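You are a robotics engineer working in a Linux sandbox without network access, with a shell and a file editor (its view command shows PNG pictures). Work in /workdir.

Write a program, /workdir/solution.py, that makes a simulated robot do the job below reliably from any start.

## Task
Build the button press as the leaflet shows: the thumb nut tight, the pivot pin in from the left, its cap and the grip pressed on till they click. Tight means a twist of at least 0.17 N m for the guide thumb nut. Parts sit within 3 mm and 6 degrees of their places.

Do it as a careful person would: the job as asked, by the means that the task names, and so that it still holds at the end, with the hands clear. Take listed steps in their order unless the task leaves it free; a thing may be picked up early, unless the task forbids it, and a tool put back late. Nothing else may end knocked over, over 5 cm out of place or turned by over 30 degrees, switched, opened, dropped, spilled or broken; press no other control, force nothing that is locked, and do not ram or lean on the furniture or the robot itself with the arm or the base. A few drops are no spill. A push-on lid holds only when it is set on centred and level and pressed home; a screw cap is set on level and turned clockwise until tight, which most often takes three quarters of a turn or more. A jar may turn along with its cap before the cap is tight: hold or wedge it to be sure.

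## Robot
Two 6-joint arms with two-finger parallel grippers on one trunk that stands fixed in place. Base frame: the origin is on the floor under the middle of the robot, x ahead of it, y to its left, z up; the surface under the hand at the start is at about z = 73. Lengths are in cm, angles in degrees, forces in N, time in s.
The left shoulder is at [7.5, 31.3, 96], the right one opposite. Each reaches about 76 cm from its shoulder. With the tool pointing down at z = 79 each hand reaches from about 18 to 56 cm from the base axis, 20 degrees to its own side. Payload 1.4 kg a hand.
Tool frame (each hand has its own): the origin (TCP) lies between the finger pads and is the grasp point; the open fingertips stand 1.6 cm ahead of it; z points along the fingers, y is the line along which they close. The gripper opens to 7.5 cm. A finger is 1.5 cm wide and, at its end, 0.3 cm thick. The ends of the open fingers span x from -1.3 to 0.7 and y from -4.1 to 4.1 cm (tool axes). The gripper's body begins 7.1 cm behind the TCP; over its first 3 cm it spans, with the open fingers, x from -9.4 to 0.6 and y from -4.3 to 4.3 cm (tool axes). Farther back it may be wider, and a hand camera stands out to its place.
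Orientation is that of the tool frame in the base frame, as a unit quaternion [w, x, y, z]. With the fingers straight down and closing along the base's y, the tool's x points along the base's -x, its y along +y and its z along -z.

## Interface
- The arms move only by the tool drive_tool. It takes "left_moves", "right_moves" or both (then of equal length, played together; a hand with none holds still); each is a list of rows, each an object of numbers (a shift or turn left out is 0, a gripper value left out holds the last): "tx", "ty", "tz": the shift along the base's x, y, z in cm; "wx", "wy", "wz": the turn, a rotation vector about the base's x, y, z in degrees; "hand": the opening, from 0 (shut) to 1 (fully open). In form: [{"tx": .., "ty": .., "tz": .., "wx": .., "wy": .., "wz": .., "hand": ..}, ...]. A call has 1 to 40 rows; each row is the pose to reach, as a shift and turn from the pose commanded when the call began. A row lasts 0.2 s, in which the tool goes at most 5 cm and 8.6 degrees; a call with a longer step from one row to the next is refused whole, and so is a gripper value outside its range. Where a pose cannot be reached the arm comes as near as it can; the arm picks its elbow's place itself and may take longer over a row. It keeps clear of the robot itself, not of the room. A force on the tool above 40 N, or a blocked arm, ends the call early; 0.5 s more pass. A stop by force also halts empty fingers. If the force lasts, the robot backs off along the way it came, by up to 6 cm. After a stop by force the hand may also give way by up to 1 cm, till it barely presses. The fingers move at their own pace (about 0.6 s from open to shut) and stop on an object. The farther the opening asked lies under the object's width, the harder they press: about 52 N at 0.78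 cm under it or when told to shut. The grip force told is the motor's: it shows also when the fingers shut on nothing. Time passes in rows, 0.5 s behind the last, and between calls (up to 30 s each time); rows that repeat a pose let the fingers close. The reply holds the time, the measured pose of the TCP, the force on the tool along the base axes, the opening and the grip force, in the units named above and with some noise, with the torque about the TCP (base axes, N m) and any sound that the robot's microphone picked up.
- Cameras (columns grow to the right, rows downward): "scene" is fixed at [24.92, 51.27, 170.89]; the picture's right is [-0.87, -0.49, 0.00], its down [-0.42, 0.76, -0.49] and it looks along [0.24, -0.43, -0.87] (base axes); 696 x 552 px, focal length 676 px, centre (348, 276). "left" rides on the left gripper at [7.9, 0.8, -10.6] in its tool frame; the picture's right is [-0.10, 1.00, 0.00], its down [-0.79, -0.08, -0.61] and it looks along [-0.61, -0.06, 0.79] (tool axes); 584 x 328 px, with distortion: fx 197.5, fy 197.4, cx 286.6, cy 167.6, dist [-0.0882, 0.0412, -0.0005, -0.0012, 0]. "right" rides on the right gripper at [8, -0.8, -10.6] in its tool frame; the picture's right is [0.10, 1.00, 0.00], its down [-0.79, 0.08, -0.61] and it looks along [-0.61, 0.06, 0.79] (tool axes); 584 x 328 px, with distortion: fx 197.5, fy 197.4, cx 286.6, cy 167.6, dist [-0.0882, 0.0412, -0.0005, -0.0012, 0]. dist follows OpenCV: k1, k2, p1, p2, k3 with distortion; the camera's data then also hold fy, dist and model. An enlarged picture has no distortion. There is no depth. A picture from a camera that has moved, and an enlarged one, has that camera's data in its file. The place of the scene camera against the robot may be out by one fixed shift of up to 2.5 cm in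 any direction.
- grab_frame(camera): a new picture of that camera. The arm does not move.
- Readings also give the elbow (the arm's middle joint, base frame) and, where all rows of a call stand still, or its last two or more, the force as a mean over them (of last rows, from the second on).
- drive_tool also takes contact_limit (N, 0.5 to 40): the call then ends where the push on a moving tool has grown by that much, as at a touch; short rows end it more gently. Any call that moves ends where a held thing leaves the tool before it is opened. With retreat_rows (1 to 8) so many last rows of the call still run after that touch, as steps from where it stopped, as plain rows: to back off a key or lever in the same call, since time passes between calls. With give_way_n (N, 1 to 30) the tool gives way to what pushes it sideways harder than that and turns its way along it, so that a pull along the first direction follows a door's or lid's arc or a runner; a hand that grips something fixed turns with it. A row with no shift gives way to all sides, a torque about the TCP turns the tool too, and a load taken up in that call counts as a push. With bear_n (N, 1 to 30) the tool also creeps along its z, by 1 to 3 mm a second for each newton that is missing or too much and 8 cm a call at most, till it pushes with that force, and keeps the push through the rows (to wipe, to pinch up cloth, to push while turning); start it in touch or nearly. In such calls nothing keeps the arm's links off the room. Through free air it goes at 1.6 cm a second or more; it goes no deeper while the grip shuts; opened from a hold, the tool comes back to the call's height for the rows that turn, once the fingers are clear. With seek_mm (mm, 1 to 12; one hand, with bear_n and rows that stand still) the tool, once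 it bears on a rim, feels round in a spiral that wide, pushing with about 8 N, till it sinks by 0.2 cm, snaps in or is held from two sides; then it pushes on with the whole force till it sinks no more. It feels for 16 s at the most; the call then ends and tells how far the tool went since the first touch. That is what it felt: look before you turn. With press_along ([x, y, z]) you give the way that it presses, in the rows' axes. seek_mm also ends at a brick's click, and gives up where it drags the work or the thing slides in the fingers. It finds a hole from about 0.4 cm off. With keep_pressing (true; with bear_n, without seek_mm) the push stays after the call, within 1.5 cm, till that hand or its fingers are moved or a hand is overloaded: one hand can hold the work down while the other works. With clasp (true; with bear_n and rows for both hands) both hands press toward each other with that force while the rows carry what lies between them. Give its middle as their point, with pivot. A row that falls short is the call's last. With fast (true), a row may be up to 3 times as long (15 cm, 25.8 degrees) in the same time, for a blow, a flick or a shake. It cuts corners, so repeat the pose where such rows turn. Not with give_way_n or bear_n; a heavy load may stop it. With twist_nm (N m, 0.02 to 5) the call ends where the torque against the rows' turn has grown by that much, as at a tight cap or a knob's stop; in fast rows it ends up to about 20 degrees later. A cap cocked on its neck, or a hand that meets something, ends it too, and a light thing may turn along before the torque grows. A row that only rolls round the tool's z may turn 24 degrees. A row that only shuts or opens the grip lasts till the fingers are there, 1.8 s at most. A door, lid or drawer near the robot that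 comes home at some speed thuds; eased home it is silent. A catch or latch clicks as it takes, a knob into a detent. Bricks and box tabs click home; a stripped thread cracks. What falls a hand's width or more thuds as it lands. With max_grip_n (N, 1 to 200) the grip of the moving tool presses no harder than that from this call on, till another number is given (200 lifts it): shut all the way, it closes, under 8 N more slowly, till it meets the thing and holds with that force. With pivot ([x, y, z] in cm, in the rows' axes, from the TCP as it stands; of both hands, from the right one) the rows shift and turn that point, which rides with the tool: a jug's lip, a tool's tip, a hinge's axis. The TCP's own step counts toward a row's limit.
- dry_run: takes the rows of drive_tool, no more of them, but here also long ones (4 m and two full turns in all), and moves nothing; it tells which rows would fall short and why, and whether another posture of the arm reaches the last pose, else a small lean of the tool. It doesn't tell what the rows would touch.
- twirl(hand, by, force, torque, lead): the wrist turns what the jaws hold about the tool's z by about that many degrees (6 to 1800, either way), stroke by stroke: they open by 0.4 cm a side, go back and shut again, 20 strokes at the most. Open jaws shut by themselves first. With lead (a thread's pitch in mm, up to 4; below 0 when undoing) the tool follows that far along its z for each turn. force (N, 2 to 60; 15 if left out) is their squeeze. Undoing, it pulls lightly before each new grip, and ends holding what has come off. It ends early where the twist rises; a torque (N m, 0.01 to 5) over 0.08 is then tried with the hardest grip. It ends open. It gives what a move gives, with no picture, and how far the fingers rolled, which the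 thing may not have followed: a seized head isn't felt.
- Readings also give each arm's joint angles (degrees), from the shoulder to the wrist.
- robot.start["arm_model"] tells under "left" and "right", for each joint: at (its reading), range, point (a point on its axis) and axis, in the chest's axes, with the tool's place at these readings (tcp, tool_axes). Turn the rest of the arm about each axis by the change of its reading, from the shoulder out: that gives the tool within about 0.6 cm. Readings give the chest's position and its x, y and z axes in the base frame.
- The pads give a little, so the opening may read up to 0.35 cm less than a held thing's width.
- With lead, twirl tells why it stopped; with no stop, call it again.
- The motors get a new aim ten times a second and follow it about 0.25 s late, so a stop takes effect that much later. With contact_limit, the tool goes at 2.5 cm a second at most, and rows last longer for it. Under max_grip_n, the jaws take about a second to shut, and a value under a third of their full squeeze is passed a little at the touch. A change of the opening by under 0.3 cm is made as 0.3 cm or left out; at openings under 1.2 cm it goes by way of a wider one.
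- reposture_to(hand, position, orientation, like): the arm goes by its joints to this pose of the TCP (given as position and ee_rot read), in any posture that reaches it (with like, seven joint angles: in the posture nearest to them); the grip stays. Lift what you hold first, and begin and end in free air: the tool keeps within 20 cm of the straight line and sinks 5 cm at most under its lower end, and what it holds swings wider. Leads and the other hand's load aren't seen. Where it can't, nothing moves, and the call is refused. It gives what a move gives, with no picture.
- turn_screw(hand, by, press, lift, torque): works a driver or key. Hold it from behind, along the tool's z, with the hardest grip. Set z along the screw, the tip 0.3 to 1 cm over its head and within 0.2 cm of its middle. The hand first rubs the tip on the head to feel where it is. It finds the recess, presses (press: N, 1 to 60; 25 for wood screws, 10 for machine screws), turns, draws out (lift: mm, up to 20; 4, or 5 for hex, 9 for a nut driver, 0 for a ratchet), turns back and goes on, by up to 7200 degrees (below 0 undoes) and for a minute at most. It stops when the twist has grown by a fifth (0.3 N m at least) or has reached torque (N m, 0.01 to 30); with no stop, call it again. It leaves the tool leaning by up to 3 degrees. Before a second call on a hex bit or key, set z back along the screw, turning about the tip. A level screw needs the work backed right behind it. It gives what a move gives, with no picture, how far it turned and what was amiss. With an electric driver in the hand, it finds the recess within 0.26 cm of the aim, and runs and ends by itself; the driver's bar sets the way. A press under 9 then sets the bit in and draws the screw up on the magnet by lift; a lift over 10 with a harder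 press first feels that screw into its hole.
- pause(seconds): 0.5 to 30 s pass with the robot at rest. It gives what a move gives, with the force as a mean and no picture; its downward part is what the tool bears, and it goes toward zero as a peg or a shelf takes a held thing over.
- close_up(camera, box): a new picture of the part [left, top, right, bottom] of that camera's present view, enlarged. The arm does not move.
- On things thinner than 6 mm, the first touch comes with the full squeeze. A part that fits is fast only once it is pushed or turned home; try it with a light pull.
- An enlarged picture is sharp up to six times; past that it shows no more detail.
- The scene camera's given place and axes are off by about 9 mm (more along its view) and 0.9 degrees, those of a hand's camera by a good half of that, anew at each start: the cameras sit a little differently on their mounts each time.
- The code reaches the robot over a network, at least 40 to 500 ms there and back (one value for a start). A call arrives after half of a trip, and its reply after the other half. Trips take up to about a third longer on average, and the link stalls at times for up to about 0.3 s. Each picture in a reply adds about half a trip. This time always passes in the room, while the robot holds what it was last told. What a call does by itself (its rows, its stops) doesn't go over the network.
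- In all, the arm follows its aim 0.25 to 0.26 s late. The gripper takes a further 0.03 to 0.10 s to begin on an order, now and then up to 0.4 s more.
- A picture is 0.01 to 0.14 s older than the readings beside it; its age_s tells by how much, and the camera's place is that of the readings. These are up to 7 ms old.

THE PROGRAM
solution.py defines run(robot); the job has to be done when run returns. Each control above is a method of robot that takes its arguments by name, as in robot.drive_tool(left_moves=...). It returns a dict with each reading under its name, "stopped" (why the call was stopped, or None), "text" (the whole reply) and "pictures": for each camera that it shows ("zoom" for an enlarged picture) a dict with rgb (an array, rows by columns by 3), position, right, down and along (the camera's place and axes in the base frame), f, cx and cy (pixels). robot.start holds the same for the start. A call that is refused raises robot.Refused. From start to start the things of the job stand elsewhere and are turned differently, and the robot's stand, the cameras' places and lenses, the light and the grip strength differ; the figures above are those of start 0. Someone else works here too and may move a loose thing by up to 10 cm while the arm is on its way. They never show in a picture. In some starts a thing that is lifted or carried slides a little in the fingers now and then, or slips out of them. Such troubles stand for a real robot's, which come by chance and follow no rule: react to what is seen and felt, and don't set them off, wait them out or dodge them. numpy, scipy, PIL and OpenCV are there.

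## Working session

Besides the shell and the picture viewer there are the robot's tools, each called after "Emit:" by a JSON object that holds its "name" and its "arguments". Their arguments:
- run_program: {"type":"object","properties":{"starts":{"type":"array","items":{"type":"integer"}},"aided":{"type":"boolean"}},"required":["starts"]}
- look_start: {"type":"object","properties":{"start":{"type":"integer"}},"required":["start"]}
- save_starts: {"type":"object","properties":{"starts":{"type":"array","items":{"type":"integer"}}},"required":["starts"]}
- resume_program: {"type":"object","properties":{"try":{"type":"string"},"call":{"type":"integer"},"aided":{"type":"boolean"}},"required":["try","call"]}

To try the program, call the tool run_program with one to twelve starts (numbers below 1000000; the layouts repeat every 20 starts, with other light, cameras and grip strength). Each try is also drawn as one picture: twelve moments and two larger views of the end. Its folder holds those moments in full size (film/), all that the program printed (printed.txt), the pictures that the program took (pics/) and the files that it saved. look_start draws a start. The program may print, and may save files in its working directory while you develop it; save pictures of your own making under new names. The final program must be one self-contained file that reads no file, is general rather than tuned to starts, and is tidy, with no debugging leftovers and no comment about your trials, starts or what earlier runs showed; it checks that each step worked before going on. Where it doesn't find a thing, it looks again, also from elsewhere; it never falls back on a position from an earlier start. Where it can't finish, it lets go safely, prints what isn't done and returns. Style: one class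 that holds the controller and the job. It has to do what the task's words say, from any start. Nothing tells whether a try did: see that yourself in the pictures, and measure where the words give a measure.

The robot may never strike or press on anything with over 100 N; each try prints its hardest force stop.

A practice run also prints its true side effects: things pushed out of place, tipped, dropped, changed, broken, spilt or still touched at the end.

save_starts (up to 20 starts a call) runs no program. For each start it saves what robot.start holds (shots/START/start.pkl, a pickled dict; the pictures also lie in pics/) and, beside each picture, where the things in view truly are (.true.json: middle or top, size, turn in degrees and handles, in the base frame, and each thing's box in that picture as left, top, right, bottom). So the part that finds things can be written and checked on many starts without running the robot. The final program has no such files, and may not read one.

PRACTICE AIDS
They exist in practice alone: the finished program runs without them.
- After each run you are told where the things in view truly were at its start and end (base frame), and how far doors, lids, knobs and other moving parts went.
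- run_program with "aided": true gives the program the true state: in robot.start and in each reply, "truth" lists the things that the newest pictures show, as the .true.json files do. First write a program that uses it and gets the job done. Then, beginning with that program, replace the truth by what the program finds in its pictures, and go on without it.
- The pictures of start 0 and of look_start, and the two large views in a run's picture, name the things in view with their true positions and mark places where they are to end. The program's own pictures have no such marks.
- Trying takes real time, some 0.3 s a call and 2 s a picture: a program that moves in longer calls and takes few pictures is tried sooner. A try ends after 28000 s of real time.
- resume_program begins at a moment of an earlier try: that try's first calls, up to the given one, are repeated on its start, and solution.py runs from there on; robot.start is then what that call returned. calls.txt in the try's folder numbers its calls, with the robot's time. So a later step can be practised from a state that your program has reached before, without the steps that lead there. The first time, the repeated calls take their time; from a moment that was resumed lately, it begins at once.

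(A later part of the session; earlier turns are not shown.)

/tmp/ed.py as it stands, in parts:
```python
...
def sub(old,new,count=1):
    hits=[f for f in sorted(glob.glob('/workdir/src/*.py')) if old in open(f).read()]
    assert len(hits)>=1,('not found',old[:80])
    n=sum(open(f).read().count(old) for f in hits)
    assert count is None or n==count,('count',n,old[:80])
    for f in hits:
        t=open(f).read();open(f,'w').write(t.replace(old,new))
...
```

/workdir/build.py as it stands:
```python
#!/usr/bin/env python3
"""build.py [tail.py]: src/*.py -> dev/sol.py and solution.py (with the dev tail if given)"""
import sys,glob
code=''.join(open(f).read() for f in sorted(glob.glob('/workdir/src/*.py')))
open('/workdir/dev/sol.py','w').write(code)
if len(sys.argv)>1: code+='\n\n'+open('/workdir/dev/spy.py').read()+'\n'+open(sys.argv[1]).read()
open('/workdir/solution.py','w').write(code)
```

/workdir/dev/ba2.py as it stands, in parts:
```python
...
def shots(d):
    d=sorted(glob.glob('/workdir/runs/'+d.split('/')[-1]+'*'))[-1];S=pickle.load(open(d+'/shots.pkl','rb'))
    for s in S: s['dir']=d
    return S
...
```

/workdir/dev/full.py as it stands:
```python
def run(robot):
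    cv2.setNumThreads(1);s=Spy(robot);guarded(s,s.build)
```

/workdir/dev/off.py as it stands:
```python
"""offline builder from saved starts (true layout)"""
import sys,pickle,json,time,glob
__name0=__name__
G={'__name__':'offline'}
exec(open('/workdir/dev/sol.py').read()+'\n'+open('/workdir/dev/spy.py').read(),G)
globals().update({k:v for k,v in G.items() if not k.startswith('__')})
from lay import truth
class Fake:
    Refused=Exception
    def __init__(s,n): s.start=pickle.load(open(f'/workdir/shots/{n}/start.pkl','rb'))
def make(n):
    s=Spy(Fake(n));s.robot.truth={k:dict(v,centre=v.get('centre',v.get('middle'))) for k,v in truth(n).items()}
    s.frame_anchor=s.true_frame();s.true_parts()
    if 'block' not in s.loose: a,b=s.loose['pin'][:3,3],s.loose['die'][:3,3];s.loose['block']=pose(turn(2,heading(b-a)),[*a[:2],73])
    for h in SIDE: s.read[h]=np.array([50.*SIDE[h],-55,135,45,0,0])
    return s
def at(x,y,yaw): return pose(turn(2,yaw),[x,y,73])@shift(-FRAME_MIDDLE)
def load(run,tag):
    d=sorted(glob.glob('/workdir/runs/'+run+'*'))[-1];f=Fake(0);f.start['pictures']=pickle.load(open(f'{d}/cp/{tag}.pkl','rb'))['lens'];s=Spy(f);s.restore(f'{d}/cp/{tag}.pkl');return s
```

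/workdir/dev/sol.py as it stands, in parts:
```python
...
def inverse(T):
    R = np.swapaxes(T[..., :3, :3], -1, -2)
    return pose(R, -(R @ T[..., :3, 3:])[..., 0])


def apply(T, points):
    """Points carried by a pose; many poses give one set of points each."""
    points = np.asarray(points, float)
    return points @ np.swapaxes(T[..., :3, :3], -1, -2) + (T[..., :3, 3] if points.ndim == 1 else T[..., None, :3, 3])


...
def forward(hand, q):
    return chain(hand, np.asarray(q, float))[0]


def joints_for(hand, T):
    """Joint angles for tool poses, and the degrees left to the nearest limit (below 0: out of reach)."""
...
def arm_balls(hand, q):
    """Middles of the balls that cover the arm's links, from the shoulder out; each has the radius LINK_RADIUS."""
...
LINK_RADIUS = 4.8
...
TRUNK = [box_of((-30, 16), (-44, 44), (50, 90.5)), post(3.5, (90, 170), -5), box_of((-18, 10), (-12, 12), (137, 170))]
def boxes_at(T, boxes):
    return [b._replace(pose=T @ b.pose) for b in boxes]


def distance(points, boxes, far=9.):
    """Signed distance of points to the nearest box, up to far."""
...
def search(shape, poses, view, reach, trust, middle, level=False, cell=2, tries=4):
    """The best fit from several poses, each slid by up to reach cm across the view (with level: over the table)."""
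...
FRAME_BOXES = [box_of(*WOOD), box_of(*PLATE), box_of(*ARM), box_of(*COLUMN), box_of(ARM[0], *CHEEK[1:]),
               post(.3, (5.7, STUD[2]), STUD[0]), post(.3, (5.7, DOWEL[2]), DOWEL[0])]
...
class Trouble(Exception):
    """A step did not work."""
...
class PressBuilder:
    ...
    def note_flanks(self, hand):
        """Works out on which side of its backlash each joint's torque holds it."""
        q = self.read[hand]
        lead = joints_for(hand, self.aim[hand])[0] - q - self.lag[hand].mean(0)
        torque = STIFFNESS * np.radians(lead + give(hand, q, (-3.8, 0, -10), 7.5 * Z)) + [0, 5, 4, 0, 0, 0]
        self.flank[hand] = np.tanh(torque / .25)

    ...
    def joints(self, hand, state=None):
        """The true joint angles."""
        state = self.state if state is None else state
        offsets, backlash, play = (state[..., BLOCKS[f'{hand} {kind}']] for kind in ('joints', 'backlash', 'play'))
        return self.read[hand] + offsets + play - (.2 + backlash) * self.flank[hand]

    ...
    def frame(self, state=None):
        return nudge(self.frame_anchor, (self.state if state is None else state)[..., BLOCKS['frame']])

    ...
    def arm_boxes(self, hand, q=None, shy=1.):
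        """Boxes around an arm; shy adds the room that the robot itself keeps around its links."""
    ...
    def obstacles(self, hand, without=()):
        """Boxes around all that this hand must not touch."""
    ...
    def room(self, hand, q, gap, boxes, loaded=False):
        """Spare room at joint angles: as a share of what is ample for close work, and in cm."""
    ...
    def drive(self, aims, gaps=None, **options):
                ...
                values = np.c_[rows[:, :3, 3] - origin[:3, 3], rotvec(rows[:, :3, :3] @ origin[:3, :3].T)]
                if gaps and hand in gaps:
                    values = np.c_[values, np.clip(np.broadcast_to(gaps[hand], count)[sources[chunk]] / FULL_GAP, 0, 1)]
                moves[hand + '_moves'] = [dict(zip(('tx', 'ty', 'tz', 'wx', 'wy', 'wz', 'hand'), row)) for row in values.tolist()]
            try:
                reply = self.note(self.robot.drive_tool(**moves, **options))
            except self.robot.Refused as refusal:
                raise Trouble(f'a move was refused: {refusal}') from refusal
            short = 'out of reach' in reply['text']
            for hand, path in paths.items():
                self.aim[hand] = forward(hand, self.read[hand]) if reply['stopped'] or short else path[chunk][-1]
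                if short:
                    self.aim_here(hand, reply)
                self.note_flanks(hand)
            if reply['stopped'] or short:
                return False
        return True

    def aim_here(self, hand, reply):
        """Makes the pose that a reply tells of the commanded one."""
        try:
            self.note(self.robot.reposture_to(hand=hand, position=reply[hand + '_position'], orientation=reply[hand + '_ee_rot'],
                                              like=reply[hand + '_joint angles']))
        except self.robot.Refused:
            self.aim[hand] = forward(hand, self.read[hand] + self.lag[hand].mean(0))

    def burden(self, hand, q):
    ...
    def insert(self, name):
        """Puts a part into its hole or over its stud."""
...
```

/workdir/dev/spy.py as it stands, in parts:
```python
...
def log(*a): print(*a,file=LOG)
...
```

```bash
cd /workdir; cat > /tmp/e1.py <<'EOF'
import sys
sys.path.insert(0,'/workdir/dev')
from ed import *
sub("""            short = 'out of reach' in reply['text']
            for hand, path in paths.items():
                self.aim[hand] = forward(hand, self.read[hand]) if reply['stopped'] or short else path[chunk][-1]
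                if short:
                    self.aim_here(hand, reply)
                self.note_flanks(hand)
            if reply['stopped'] or short:
                return False
""","""            short = reply['stopped'] or 'out of reach' in reply['text']
            for hand, path in paths.items():
                self.aim[hand] = path[chunk][-1]
                if short:
                    self.aim_here(hand, reply)
                self.note_flanks(hand)
            if 'on something' in str(short):
                raise Trouble('an arm has met something')
            if short:
                return False
""")
sub('''        """Makes the pose that a reply tells of the commanded one."""
        try:''','''        """Makes the pose that a reply tells of the commanded one, which is not known after a stop."""
        self.aim[hand] = forward(hand, self.read[hand])
        try:''')
sub("""        except self.robot.Refused:
            self.aim[hand] = forward(hand, self.read[hand] + self.lag[hand].mean(0))
""","""        except self.robot.Refused:
            self.aim[hand] = forward(hand, self.read[hand] + self.lag[hand].mean(0))
""")
EOF
python /tmp/e1.py; python build.py dev/full.py; cd dev; cat > /tmp/q.py <<'EOF'
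import sys;sys.path.insert(0,'/workdir/dev')
from off import *
s=load('055_start173','home')
sh=pickle.load(open('/workdir/runs/055_start173/shots.pkl','rb'))
for v in sh[202:205]:
    s.read.update(v['read']);q=s.joints('left');print(q.round(1))
    B=arm_balls('left',q);F=inverse(s.frame())
    for nm,bx in (('frame',boxes_at(s.frame(),FRAME_BOXES)),('fix',s.fixtures),('trunk',TRUNK),('right',s.arm_boxes('right'))):
        print(nm,(distance(B,bx,30.)-LINK_RADIUS).round(1))
    print(apply(F,B)[9:].round(1), s.room('left',q,4.4,s.obstacles('left',['die'])))
EOF
python /tmp/q.py; grep -h "leant on" /workdir/runs/0[345]*/log.txt | wc -l;  grep -c "leant on" /workdir/runs/0[45]*/log.txt | grep -v ":0"
```

```text
[ -44.4   46.8   92.4   30.7   33.7 -108.7]
frame [25.2 25.2 25.2 25.2 25.2 25.2 25.2 25.2 21.7 17.2 12.8  8.4  3.8  0.2]
fix [25.2 25.2 25.2 25.2 25.2 25.2 25.2 25.2 25.2 25.2 24.9 22.3 21.4 18.2]
trunk [ 0.7  4.3  7.9 11.5 15.3 19.3 19.1 21.3 19.1 17.6 16.9 17.  16.1 19.3]
right [25.2 25.2 25.2 25.2 25.2 25.2 25.2 25.2 25.2 25.2 25.2 25.2 25.2 25.2]
[[-15.4 -10.8  33.9]
 [-13.   -8.7  30.2]
 [-10.6  -6.5  26.5]
 [ -9.6  -5.6  19.2]
 [ -6.3  -2.7  20. ]] (np.float64(0.15362243652343763), np.float64(0.23043365478515643))
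[ -43.2   49.1   93.2   25.3   33.4 -110.5]
frame [25.2 25.2 25.2 25.2 25.2 25.2 25.2 25.1 20.6 16.2 12.1  7.5  3.8  0.1]
fix [25.2 25.2 25.2 25.2 25.2 25.2 25.2 25.2 25.2 25.2 24.2 21.9 20.7 17.5]
trunk [ 0.7  4.2  7.6 11.1 14.8 18.8 20.5 20.6 18.4 17.  16.4 16.8 16.7 19.9]
right [25.2 25.2 25.2 25.2 25.2 25.2 25.2 25.2 25.2 25.2 25.2 25.2 25.2 25.2]
[[-15.6 -10.1  32.3]
 [-13.4  -8.   28.4]
 [-11.2  -6.   24.6]
 [-10.   -4.9  17.4]
 [ -6.8  -1.9  18.3]] (np.float64(0.07603054046630871), np.float64(0.11404581069946307))
[ -41.5   49.1   91.3   28.7   33.6 -112.1]
frame [25.2 25.2 25.2 25.2 25.2 25.2 25.2 25.2 20.6 16.1 11.9  7.9  4.1  0.9]
fix [25.2 25.2 25.2 25.2 25.2 25.2 25.2 25.2 25.2 25.2 23.2 20.6 19.5 16.2]
trunk [ 0.7  4.2  7.6 11.1 14.8 18.9 20.7 21.1 19.2 18.  17.6 18.2 17.9 21.2]
right [25.2 25.2 25.2 25.2 25.2 25.2 25.2 25.2 25.2 25.2 25.2 25.2 25.2 25.2]
[[-16.2  -9.1  32.8]
 [-14.   -6.9  29. ]
 [-11.7  -4.7  25.3]
 [-10.7  -3.7  18. ]
 [ -7.5  -0.6  18.9]] (np.float64(0.6253590265909832), np.float64(0.9380385398864748))
44
/workdir/runs/042_start48/log.txt:1
/workdir/runs/047_start116/log.txt:1
/workdir/runs/047_start89/log.txt:3
/workdir/runs/048_start128/log.txt:7
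/workdir/runs/048_start87/log.txt:6
/workdir/runs/052_start124/log.txt:11
/workdir/runs/055_start164/log.txt:13
/workdir/runs/055_start173/log.txt:2
```

```bash
cd /workdir/dev; cat > /tmp/q.py <<'EOF'
import sys,re,os;sys.path.insert(0,'/workdir/dev')
from off import *
for run in ['042_start48','047_start116','047_start89','048_start128','048_start87','052_start124','055_start164','055_start173']:
    if not os.path.exists(f'/workdir/runs/{run}/shots.pkl'): continue
    sh=pickle.load(open(f'/workdir/runs/{run}/shots.pkl','rb'));step=''
    for l in open(f'/workdir/runs/{run}/log.txt'):
        if 'STEP' in l or 'haul from' in l: step=l.split(']')[1][:12].strip()
        m=re.search(r'#(\d+) .*the (\w+) (\w+ ?\w*) leant on something, up to (\d+)',l)
        if not m: continue
        n,h=int(m[1]),m[2]
        c=[v for v in sh if v['name']==h and 0<v['call']-n<4]
        if not c: print(run,step,n,m.groups()[1:],'-');continue
        v=c[0];T=v['camera']@inverse(v['mounts'][h]);q=joints_for(h,T)[0];B=arm_balls(h,q)
        d=distance(B,boxes_at(v['frame'],FRAME_BOXES),30.)-LINK_RADIUS
        print(run,step,n,m.groups()[1:],v['call']-n,q.round(),'frame',d[-4:].round(1),'table',(B[:,2]-73-LINK_RADIUS).min().round(1),apply(inverse(v['frame']),B[-1]).round(1))
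EOF
python /tmp/q.py
```

```text
042_start48 STEP die 248 ('left', 'forearm', '14') 1 [-58.  63.  62.  54.  40. -91.] frame [12.1  9.6  6.5  7.2] table 13.8 [10.9 -9.8 19.1]
047_start116 STEP grip 993 ('left', 'forearm', '6') 1 [-73.  36.  64.  62.  50.  70.] frame [25.2 25.2 25.2 25.2] table 18.2 [  3.9 -23.8  40. ]
047_start89 STEP grip 1473 ('left', 'forearm', '6') 1 [-76.  29.  76.  59.  53.  70.] frame [25.2 25.2 25.2 25.2] table 18.2 [  3.4 -26.7  40.4]
047_start89 STEP grip 1484 ('left', 'forearm', '4') 2 [-67.  28.  63.  67.  32.  60.] frame [25.2 25.2 25.2 25.2] table 18.2 [  1.3 -20.3  46.7]
047_start89 STEP grip 1485 ('left', 'forearm', '5') 1 [-67.  28.  63.  67.  32.  60.] frame [25.2 25.2 25.2 25.2] table 18.2 [  1.3 -20.3  46.7]
048_start128 STEP grip 1030 ('left', 'forearm', '10') -
048_start128 STEP grip 1031 ('left', 'forearm', '11') -
048_start128 STEP grip 1032 ('left', 'forearm', '11') -
048_start128 STEP grip 1033 ('left', 'forearm', '11') -
048_start128 STEP grip 1034 ('left', 'forearm', '11') -
048_start128 STEP grip 1035 ('left', 'forearm', '10') -
048_start128 STEP grip 1036 ('left', 'forearm', '10') -
048_start87 STEP grip 925 ('left', 'forearm', '9') -
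048_start87 STEP grip 926 ('left', 'forearm', '7') -
048_start87 STEP grip 927 ('left', 'forearm', '10') -
048_start87 STEP grip 928 ('left', 'forearm', '7') -
048_start87 STEP grip 929 ('left', 'forearm', '9') -
048_start87 STEP grip 930 ('left', 'forearm', '9') -
052_start124 STEP die 202 ('left', 'forearm', '21') -
052_start124 STEP die 204 ('left', 'forearm', '23') 3 [ -37.   54.   78.   39.   33. -106.] frame [ 9.5  5.   3.2 -0.3] table 14.7 [-6.5  3.7 20.6]
052_start124 STEP die 206 ('left', 'forearm', '13') 1 [ -37.   54.   78.   39.   33. -106.] frame [ 9.5  5.   3.2 -0.3] table 14.7 [-6.5  3.7 20.6]
052_start124 STEP die 208 ('left', 'forearm', '31') -
052_start124 STEP die 209 ('left', 'forearm', '30') 3 [ -36.   55.   78.   35.   34. -108.] frame [9.2 5.  3.2 0.1] table 13.9 [-6.9  4.6 20.1]
052_start124 STEP die 210 ('left', 'forearm', '29') 2 [ -36.   55.   78.   35.   34. -108.] frame [9.2 5.  3.2 0.1] table 13.9 [-6.9  4.6 20.1]
052_start124 STEP die 211 ('left', 'forearm', '18') 1 [ -36.   55.   78.   35.   34. -108.] frame [9.2 5.  3.2 0.1] table 13.9 [-6.9  4.6 20.1]
052_start124 STEP die 213 ('left', 'forearm', '27') -
052_start124 STEP die 214 ('left', 'forearm', '24') -
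052_start124 STEP die 215 ('left', 'forearm', '24') -
052_start124 STEP die 216 ('left', 'forearm', '24') -
055_start164 STEP guide 468 ('right', 'forearm', '14') -
055_start164 STEP guide 469 ('right', 'forearm', '24') -
055_start164 STEP guide 470 ('right', 'forearm', '20') 3 [  31.   39.   81.   73.  -27. -117.] frame [11.6  8.2  2.  -0.3] table 18.2 [-0.5  3.7 28.7]
055_start164 STEP guide 471 ('right', 'forearm', '22') 2 [  31.   39.   81.   73.  -27. -117.] frame [11.6  8.2  2.  -0.3] table 18.2 [-0.5  3.7 28.7]
055_start164 STEP guide 472 ('right', 'forearm', '20') 1 [  31.   39.   81.   73.  -27. -117.] frame [11.6  8.2  2.  -0.3] table 18.2 [-0.5  3.7 28.7]
055_start164 STEP guide 477 ('right', 'forearm', '15') -
055_start164 STEP guide 478 ('right', 'forearm', '15') -
055_start164 STEP guide 479 ('right', 'forearm', '23') 3 [  31.   39.   80.   76.  -28. -117.] frame [11.6  8.2  2.1 -0.3] table 18.2 [-0.5  3.6 28.7]
055_start164 STEP guide 480 ('right', 'forearm', '14') 2 [  31.   39.   80.   76.  -28. -117.] frame [11.6  8.2  2.1 -0.3] table 18.2 [-0.5  3.6 28.7]
055_start164 STEP guide 481 ('right', 'forearm', '36') 1 [  31.   39.   80.   76.  -28. -117.] frame [11.6  8.2  2.1 -0.3] table 18.2 [-0.5  3.6 28.7]
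055_start164 STEP guide 490 ('right', 'forearm', '36') 2 [  29.   35.   89.   63.  -24. -111.] frame [11.8  7.7  1.6 -0.8] table 18.2 [ 1.5  3.4 28.2]
055_start164 STEP guide 491 ('right', 'forearm', '10') 1 [  29.   35.   89.   63.  -24. -111.] frame [11.8  7.7  1.6 -0.8] table 18.2 [ 1.5  3.4 28.2]
055_start164 STEP guide 504 ('right', 'forearm', '4') 2 [ 17.  31. 118.  34. -25. -98.] frame [12.5  9.   6.5  5.3] table 15.1 [11.6 -0.7 20.4]
055_start173 STEP die 335 ('left', 'forearm', '10') -
055_start173 STEP die 340 ('left', 'forearm', '17') -
```

```bash
cd /workdir; ls; wc -l src/*.py; ls runs | tail -30
```

```text
build.py
dev
pics
res.sh
runs
shots
solution.py
src
start0
   252 src/a_space.py
   326 src/b_vision.py
   321 src/c_things.py
   652 src/d_core.py
   299 src/e_find.py
   577 src/f_parts.py
   148 src/g_haul.py
   384 src/h_job.py
  2959 total
051_start5
052_start110
052_start124
052_start126
052_start142
052_start143
052_start145
052_start147
052_start149
052_start151
052_start154
052_start157
052_start159
053_start151
054_start151
055_start145
055_start160
055_start161
055_start163
055_start164
055_start166
055_start168
055_start171
055_start172
055_start173
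055_start175
055_start176
056_start160
057_start160
058_start160
```

```bash
cd /workdir; cat src/c_things.py
```

```text
# ---------------------------------------------------------------- the press and its parts
# Frame axes: origin on the table under the ram, x to the right and y to the back of the press.

TABLE, TABLE_FRONT = 73., 30.
WORK_AREA = np.array([(x, y, TABLE) for x in range(32, 75, 2) for y in range(-60, 43, 2)])
WOOD = (-9, 12.5), (-6, 14.5), (.38, 3.5)
PLATE = (-4.5, 10), (-3.5, 13), (3.5, 5.7)
ARM = (-1.95, 1.95), (-2.1, 7.37), (14.5, 17.5)
CHEEK = (.89, 1.95), (3.62, 7.37), (17.5, 24.2)
STOP = (-.89, .89), (4.35, 7.37), (17.5, 21.73)
COLUMN = (-1.95, 1.95), (7.25, 12.5), (5.7, 17.5)
PIVOT = np.array([0, 5.5, 22.87])
STUD = np.array([6.64, 0, 7.85])
DOWEL = np.array([8.83, 0, 6.68])
FRAME_MIDDLE = np.array([1.75, 4.25, 0])


def frame_shape():
    (_, side), (nose, _), (under, top) = ARM
    (slot, _), (front, back), (_, crown) = CHEEK
    deck, (near, far) = PLATE[2][1], COLUMN[1]
    shapes = [brick(*PLATE), block(*np.array(WOOD) + [.06, -.06]), block(*ARM), block(*STOP),
              wire([(-side, front, top), (-side, nose, top), (side, nose, top), (side, front, top)]),
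              wire([(-side, near - .5, under), (-side, nose, under), (side, nose, under), (side, near - .5, under)]),
              wire(loop(*STOP[:2], STOP[2][1])), ring(1.04, (0, 0, top)), ring(.64, (0, 0, deck)),
              hull([(x, y, z) for x in (.1 - side, side - .1) for y, z in
                    [(near + .1, deck), (far - .1, deck), (far - .5, 13.5), (9.8, top - .7), (near + .1, top)]])]
    shapes += [lathe([(r, deck), (r, at[2])], (at[0], 0, 0)) for r, at in ((.27, STUD), (.3, DOWEL))]
    for s in (-1, 1):
        x = sorted((s * slot, s * side))
        shapes += [block(x, *CHEEK[1:]), wire(loop(x, CHEEK[1], crown)),
                   wire([(s * side, nose, under), (s * side, nose, top)]),
                   wire([(x[0], front, crown), (x[0], front, top), (x[1], front, top), (x[1], front, crown)]),
                   wire([(s * side, back, top), (s * side, back, crown)]),
                   wire([(s * slot, back, STOP[2][1]), (s * slot, back, crown)]),
                   ring(.44, PIVOT + s * side * X, X), ring(.44, PIVOT + s * slot * X, X),
                   rod((s * (side - .5), near + .5, deck + .5), (s * (side - .5), near + .5, 12), .5)]
    x, y, z = np.array(WOOD) + [.3, -.3]
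    for level in z:
        corners = loop(x, y, level)
        shapes += [rod(a, b, .3) for a, b in zip(corners, corners[1:])]
    return join(*shapes)


FRAME_SHAPE = frame_shape()
FRAME_BOXES = [box_of(*WOOD), box_of(*PLATE), box_of(*ARM), box_of(*COLUMN), box_of(ARM[0], *CHEEK[1:]),
               post(.3, (5.7, STUD[2]), STUD[0]), post(.3, (5.7, DOWEL[2]), DOWEL[0])]

# A part's origin is its leading end: it goes to its seat along its own -z, the last depth cm inside something.
# width is what the fingers close on, and the fingertips stay above hold (in the part's z).
Part = namedtuple('Part', 'shape boxes height width hold seat depth spins')


def turned_part(profile, rings, posts, width, hold, seat, depth, smooth=False):
    shape = join(lathe(profile, smooth=smooth), *[ring(r, (0, 0, z)) for r, z in rings])
    return Part(shape, [post(r, z) for r, *z in posts], profile[-1][1], width, (0, 0, hold), seat, depth, None)


PARTS = {
    'die': turned_part([(.6, 0), (.6, 1.1), (1.2, 1.1), (1.2, 2.47), (1.05, 2.7)], [(.85, 2.71)],
                       [(.6, 0, 1.1), (1.2, 1.1, 2.7)], 2.4, 1.35, shift(0, 0, 4.6), 1.1),
    'guide': Part(join(brick((-3.8, 3.1), (-2.2, 2.2), (0, .54), .15), brick((-3.8, -3.09), (-2.2, 2.2), (.54, 2.16), .15),
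                       ring(.38, (0, 0, .54)), ring(.38, (2.2, 0, .54))),
                  [box_of((-3.8, 3.1), (-2.2, 2.2), (0, .54)), box_of((-3.8, -3.09), (-2.2, 2.2), (0, 2.16))],
                  2.16, 4.4, (-3.35, 0, .3), shift(STUD[0], 0, 5.7), 2.15, (0, 180)),
    'nut': turned_part([(.64, 0), (.64, .75), (1.265, .75), (1.265, 1.8), (1.17, 1.9)], [(.43, 1.91), (.33, -.01)],
                       [(.64, 0, .75), (1.265, .75, 1.9)], 2.53, .65, shift(STUD[0], 0, 6.24), 1.61),
    'bush': turned_part([(.9, 0), (.99, .1), (.99, 2.88), (1.4, 2.88), (1.4, 3.51), (1.325, 3.6)], [(.85, 3.61), (.75, -.01)],
                        [(1, 0, 2.88), (1.4, 2.88, 3.6)], 2.8, 2.2, shift(0, 0, 14.62), 2.88),
    'spring': Part(coil(.97, .26, [0, .55, 6.45, 7], [.11, .13, 2.27, 2.29]), [post(1.1, (0, 2.4))],
                   2.4, 2.2, (0, 0, .6), shift(0, 0, 18.22), 0., None),
    'ram': turned_part([(.54, 0), (.695, .2), (.695, 9), (1.3, 9), (1.3, 9.88), (1.2, 10)], [],
                       [(.7, 0, 9), (1.3, 9, 10)], 2.6, 8.5, shift(0, 0, 11.62), 9.7),
    'lever': Part(join(brick((-.8, .8), (-7.76, 1.8), (0, 2), .2), ring(.46, (.8, 0, 1), X), ring(.46, (-.8, 0, 1), X),
                       lathe([(.49, 7.76), (.49, 16.83), (.36, 17)], (0, 0, 1), -Y)),
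                  [box_of((-.8, .8), (-7.76, 1.8), (0, 2)), box_of((-.5, .5), (-17, -7.76), (.5, 1.5))],
                  2., 1.6, (0, -5.2, .45), shift(0, PIVOT[1], 21.8), 2.4, (90, -90)),
    'pin': turned_part([(.32, 0), (.4, .1), (.4, 5), (1.01, 5), (1.01, 6.29), (.9, 6.4)], [],
                       [(.4, 0, 5), (1.01, 5, 6.4)], 2.02, 5.15, along(-X, PIVOT + 3.05 * X), 5.),
    'cap': turned_part([(1.01, 0), (1.01, 1), (1, 1.45), (.8, 1.7)], [(.85, 1.71), (.42, -.01)], [(1.01, 0, 1.7)],
                       2.02, .3, along(X, PIVOT + 1.95 * X), 1.1, True),
    'grip': turned_part([(1.09, 0), (1.09, 4.03), (1.5, 4.86), (1.65, 5.54), (1.39, 6.61), (.58, 7.2)], [(.52, -.01)],
                        [(1.09, 0, 4.2), (1.6, 4.2, 7.2)], 2.18, 1.9, along(-Y, PIVOT - 13 * Y), 4., True)}

KNOB = PARTS['grip']._replace(width=3.3, hold=(0, 0, 4.4))  # the grip, held by its ball
PINCH = np.array([0, 0, .8])
MOST_LEAD = 9.6  # degrees; with a joint's aim farther ahead, the arm counts as blocked
FINGERTIP = np.array([0, 0, 1.6])
FIRM_TWIST = .3  # N m

# A stance is the x and y of the frame's middle and its heading; at home both hands reach every seat.
HOME, HOME_SPREAD = np.array([47., -9, -85]), np.array([3.5, 6, 8])
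STANCE_CM = np.array([1, 1, .2])
BASE_RIM = wire(loop(*WOOD[:2], 2), 2.5)['edges'][:, :3]
FEET = np.array(loop((-7.5, 11), (-4.5, 13), 0)[:4])
FRAME_WEIGHT, FRICTION, PAYLOAD = 25., .9, 14.
FOOT_LOADS = np.array([(FRAME_WEIGHT, *loads) for loads in product((0, 1.5, 3, 5.5, 8), repeat=4)
                       if 0 <= FRAME_WEIGHT - sum(loads) <= PAYLOAD])
GRASP_BEARS = np.array([1.6, .45, 1.6])  # N m about the tool's axes
HAUL_GRASPS = np.array([pose(tool_axes(spin, tilt), at) for tilt in range(-20, 81, 10)
                        for at, spins in (((0, 5.5, 21), (0, 90, 180, -90)), ((0, .2, 15.8), (90, -90))) for spin in spins])
BASE_HOLDS = np.array([pose(tool_axes(spin, tilt, roll), (x, y, WOOD[2][1])) @ shift(-FINGERTIP) for spin in range(0, 181, 30)
                       for x, y in ((-7, -4.5), (-2, -4.8), (6, -4.8), (11, -4.8)) for tilt in (0, 15, 30) for roll in (-45, 0, 45)])

TILT = dict(die=-30, guide=-25, nut=0, pin=20, cap=20)  # liked between the tool's z and the part's -z
LIFT = dict(die=2., pin=3.3)  # out of the die block
RELEASE = dict(bush=.9, nut=1.6)  # height over the seat at which the fingers open
SQUEEZE = dict(spring=10)
WEIGHT = dict(die=.65, guide=1.6, nut=.4, bush=.5, spring=.1, ram=1.45, lever=2.7, pin=.5, cap=.1, grip=.4)  # N
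ENTRY = dict(die=(.2, 10), guide=(.1, -6), nut=(.1, -8), bush=(.3, 10), pin=(.12, 10),
             cap=(.12, -10))  # cm short of the middle and degrees of lean with which a part first touches
ENTERED = dict(nut=.3, cap=.3)
# By how much a part that was left at its seat may be off, in its own axes.
DRIFT = {**dict.fromkeys(PARTS, (.12, .12, .5, 1.5, 1.5, .01)), 'guide': (.12, .12, .5, 1.5, 1.5, 2),
         'spring': (.4, .4, .05, .3, .3, .01), 'grip': (.3, .1, .5, 1.5, 2, .01),
         'lever': (.08, .15, .3, 1.5, 1, 2.5), 'pinned lever': (.06, .015, .05, 1.5, 1, 2.5)}
VAGUE = {'spring': (.02, .02, .4), 'pinned lever': (.02, .5, .02)}  # coils and a rod look much the same when slid along
SEATED_BELOW, SEATED_WITHIN = dict(nut=.9, cap=.42, grip=1.), dict(spring=.55, lever=.2, grip=1.)  # cm, if not the usual
REST_TURNS = dict(guide=range(0, 360, 45), lever=range(-60, 61, 30), grip=range(-60, 61, 30))
HANDY = np.array([42, 35, TABLE])  # for the left hand
MEETS = dict(ram='spring', pin='lever', cap='pin')  # a part that is put on may push this one away, or else sets it right
DETOUR = 2.  # cost of setting a part down on the way
SEATED_BY = dict(guide=['right'], pin=['left'], cap=['right'])  # at home, only this hand gets to the seat

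BLOCK_SIZE = (-8.5, 8.5), (-3, 3), (0, 3.2)
BLOCK_HOLES = np.array([(x, 0, 4.5) for x in (0, -5.5, 5.5)])
PARTS['block'] = Part(brick(*BLOCK_SIZE), [box_of(*BLOCK_SIZE)], 3.2, 6., (0, 0, 0), None, 0., (0,))
STEPS = 'die', 'guide', 'nut', 'bush', 'spring', 'ram', 'lever', 'pin', 'cap', 'grip'
LIKELY, SURE = .42, .62  # scores of a match
TALLEST = 10.  # of the loose things
BUSY = .006  # clutter that bare table does not reach
ALIKE = 'nut', 'bush', 'spring', 'cap'  # small and round, so that one may be taken for another from afar
IN_BLOCK = dict(die=2.08, pin=.8)  # height at which they stand in the die block
TINT = dict(block='yellow', bush='yellow', nut='yellow', lever='red', cap='black', grip='black')  # all others are grey


def frame_at(stances, level):
    at = np.concatenate([stances[..., :2], 0 * stances[..., 2:] + level], -1)
    return pose(turn(2, stances[..., 2]), at) @ shift(-FRAME_MIDDLE)


def stance_of(T):
    return np.r_[apply(T, FRAME_MIDDLE)[:2], heading(T[:3, 0])]


def stance_gap(start, end):
    gap = end - start
    return np.concatenate([gap[..., :2], wrap(gap[..., 2:])], -1)


def finger_shape(gap):
    """The fingers and their rail as solids, in tool axes."""
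    tip, knee, root = FINGER[[0, 4, -1]]
    return join(*[hull([(x, side * (gap / 2 + y), z) for z, low, thick in ends for x in (low, FINGER_EDGE) for y in (0, thick)])
                  for side in (-1, 1) for ends in ((tip, knee), (knee, root))], block((-9.4, .6), (-4.3, 4.3), (-10, -7)))


def finger_edges(gap):
    """The fingers' outline as their own camera sees it."""
    lines = [([(.65, .308, 1.4), (.65, .761, -1.114), (.65, 2.082, -4.25)], .15), ([(.65, .06, 1.6), (.65, .26, 1.6)], .03),
             ([(-.548, 0, 1.4), (-1.829, .011, 0), (-4.49, .192, -3)], .15)]
    return join(*[wire((np.array(line) + gap / 2 * Y) * [1, side, 1], step) for side in (-1, 1) for line, step in lines])


def grasp_poses(part, tilts, spins):
    """Tool poses in a part's axes: tilted from its -z toward the heading spin."""
    lean = np.sin(np.radians(tilts))
    R = tool_axes(spins, tilts)
    far_end = min(part.height - part.hold[2] - .25, 1.7)
    rise = np.where(np.abs(tilts) <= 90, .62 * np.abs(lean), far_end + (.62 - far_end) * np.abs(lean))
    tip = np.array(part.hold) + rise[..., None] * Z + .7 * lean[..., None] * turn(2, spins)[..., 0]
    return pose(R, tip - 1.6 * R[..., 2])


TILTS = np.r_[-180:-100:10., -100:100:5., 100:180:10.]


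def grasp_table(part):
    """A part's grasps by kind; grasps of one kind differ only by a turn that leaves the part the same."""
    spins = part.spins
    grasps = grasp_poses(part, *np.meshgrid(TILTS, np.arange(-180, 180, 10.) if spins is None else spins, indexing='ij'))
    return grasps if spins is None else grasps.reshape(-1, 1, 4, 4)


GRASPS = {name: grasp_table(part) for name, part in PARTS.items()}
KNOB_GRASPS = grasp_table(KNOB).reshape(-1, 4, 4)


def makeshift_tables(name):
    """Grasps for when the usual ones fail: on the guide's fence or plate, the lever's top and bottom, a short part's ends."""
    part = PARTS[name]
    if name == 'guide':
        return [np.array([[grasp_poses(part._replace(hold=(-3.45, y, .75)), np.array(tilt), spin)]
                          for tilt in range(0, 101, 10) for spin in (90, -90) for y in (0, -1.3 * np.sign(spin))]),
                np.array([[pose(tool_axes(spin, tilt), (x, 0, .27)) @ shift(0, 0, -1.1)]
                          for tilt in range(-180, 180, 15) for spin in (0, 180) for x in (-2, 2)])]
    if name == 'lever':
        return [np.array([[shift(0, 0, 1) @ pose(turn(1, a)) @ shift(0, 0, -.5) @ grasp_poses(part, np.array(tilt), spin)]
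                          for a in (90, -90) for spin in (90, -90) for tilt in (0, 10, 20, 30)])]
    ends = pose(turn(2, np.arange(0, 360, 10)), part.height / 2 * Z) @ pose(turn(0, [[90], [-90]])) @ shift(0, 0, -1.1)
    return [ends] if part.height < 5 else []


def width_of(name, grasp):
    """What the fingers close on in a grasp."""
    if name == 'guide' and abs(grasp[0, 1]) > .7:
        return .71
    return PARTS[name].height if abs(grasp[2, 1]) > .7 else PARTS[name].width


def askew(name, T, skew):
    """Where a part at T comes to lie if the fingers close on it so many degrees askew."""
    return swung(T, np.array(PARTS[name].hold) + .7 * Z, skew)


def opening(width, skew=0):
    """The gap with which the fingers come to a part."""
    return min(width + 2 + abs(skew) / 12, FULL_GAP)


def corners_of(boxes):
    signs = np.array([(x, y, z) for x in (-1, 1) for y in (-1, 0, 1) for z in (-1, 1)])
    return np.vstack([apply(box.pose, signs * box.half) for box in boxes])


def middle_of(name):
    corners = corners_of(PARTS[name].boxes)
    return (corners.min(0) + corners.max(0)) / 2


def size_of(name):
    return np.ptp(corners_of(PARTS[name].boxes), axis=0).max()


def core_of(name):
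    """Points inside a part; of the lever, inside its painted bar."""
    steps = np.array(np.meshgrid(*[np.linspace(-.6, .6, 4)] * 3)).reshape(3, -1).T
    return np.vstack([apply(box.pose, steps * box.half) for box in PARTS[name].boxes[:1 if name == 'lever' else 2]])


def balance_of(name):
    """A part's centre of gravity."""
    return np.average([box.pose[:3, 3] for box in PARTS[name].boxes], 0, [box.half.prod() for box in PARTS[name].boxes])


def settled(name, ups):
    """Where up is in a part's axes once it has toppled to rest from each of these attitudes."""
    arms, steps = balance_of(name) - corners_of(PARTS[name].boxes), .04 * np.array(list(product((0, -1, 1), repeat=3)))
    for _ in range(50):
        tries = unit(ups[:, None] + steps)
        ups = tries[np.arange(len(ups)), (tries @ arms.T).max(2).argmin(1)]
    return ups


def rests_of(name):
    """The poses in which a part rests with its middle over the origin; it is laid out in the first."""
    part, weight, rests = PARTS[name], balance_of(name), []
    for axis in (0,) if part.spins is None else (0, 1):
        R = turn(axis, np.arange(360))
        points = corners_of(part.boxes) if name == 'spring' else contour(part.shape, 999 * np.eye(3)[axis])[:, :3]
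        height = ((weight - points) @ R[:, 2].T).max(0)
        steady = (height == minimum_filter1d(height, 21, mode='wrap')) & (height < 6.5)
        rests += [shift((R[a] @ (weight - middle_of(name))) * [1, 1, 0] + height[a] * Z) @ pose(R[a]) @ shift(-weight)
                  for a in np.flatnonzero(steady) if (a <= 180 or part.spins) and (a or not axis)]
    if name in ('lever', 'spring'):  # these are the same when turned over
        return [rest for rest in rests if rest[[0, 2], 2].min() > -.5]
    if name == 'guide':  # it does not balance on its fence
        return [rest for rest in rests if rest[2, 2] > -.99]
    return rests[1:] + rests[:1] if name == 'grip' else rests


RESTS = {name: rests_of(name) for name in PARTS}
SAFE_RESTS = dict(RESTS, ram=RESTS['ram'][1::-1])  # for setting a part down, the best first


def on_table(points, margin=0):
    """Which points lie where the work may be."""
    return (np.abs(points[:, :2] - [53, -12]) < np.add([29, 54], margin)).all(1)


def scale_of(view):
    """About how many pixels a cm of the table takes in a view."""
    return view['f'] * max(-view['camera'][2, 2], .5) / (view['camera'][2, 3] - TABLE)


def is_round(name, T):
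    """Whether a part at T looks the same from all sides."""
    return PARTS[name].spins is None and abs(T[2, 2]) > .9


def swung(T, middle, degrees):
    """The pose turned about the upright through a point of it."""
    centre = apply(T, middle)
    return shift(centre) @ pose(turn(2, degrees)) @ shift(-centre) @ T


def levelled(T, seen):
    """The pose T, slid over the table and turned about the upright to where it was seen."""
    R = turn(2, rotvec(seen[:3, :3] @ T[:3, :3].T)[2]) @ T[:3, :3]
    return pose(R, [*seen[:2, 3], T[2, 3]])


def level_trust(T, cm, degrees):
    """Trust in the pose of a thing that rests on something level."""
    R = np.kron(np.eye(2), T[:3, :3])
    return R.T @ trust_of(cm, cm, .12, .3, .3, degrees) @ R


# One leg of a part's way: it is taken, maybe askew, and then seated or set down at a place.
Leg = namedtuple('Leg', 'cost hand grasp skew place')
NO_LEG = Leg(np.inf, None, None, 0, None)


class Trouble(Exception):
    """A step did not work."""


class Lost(Trouble):
    """A thing is not where it was."""
```

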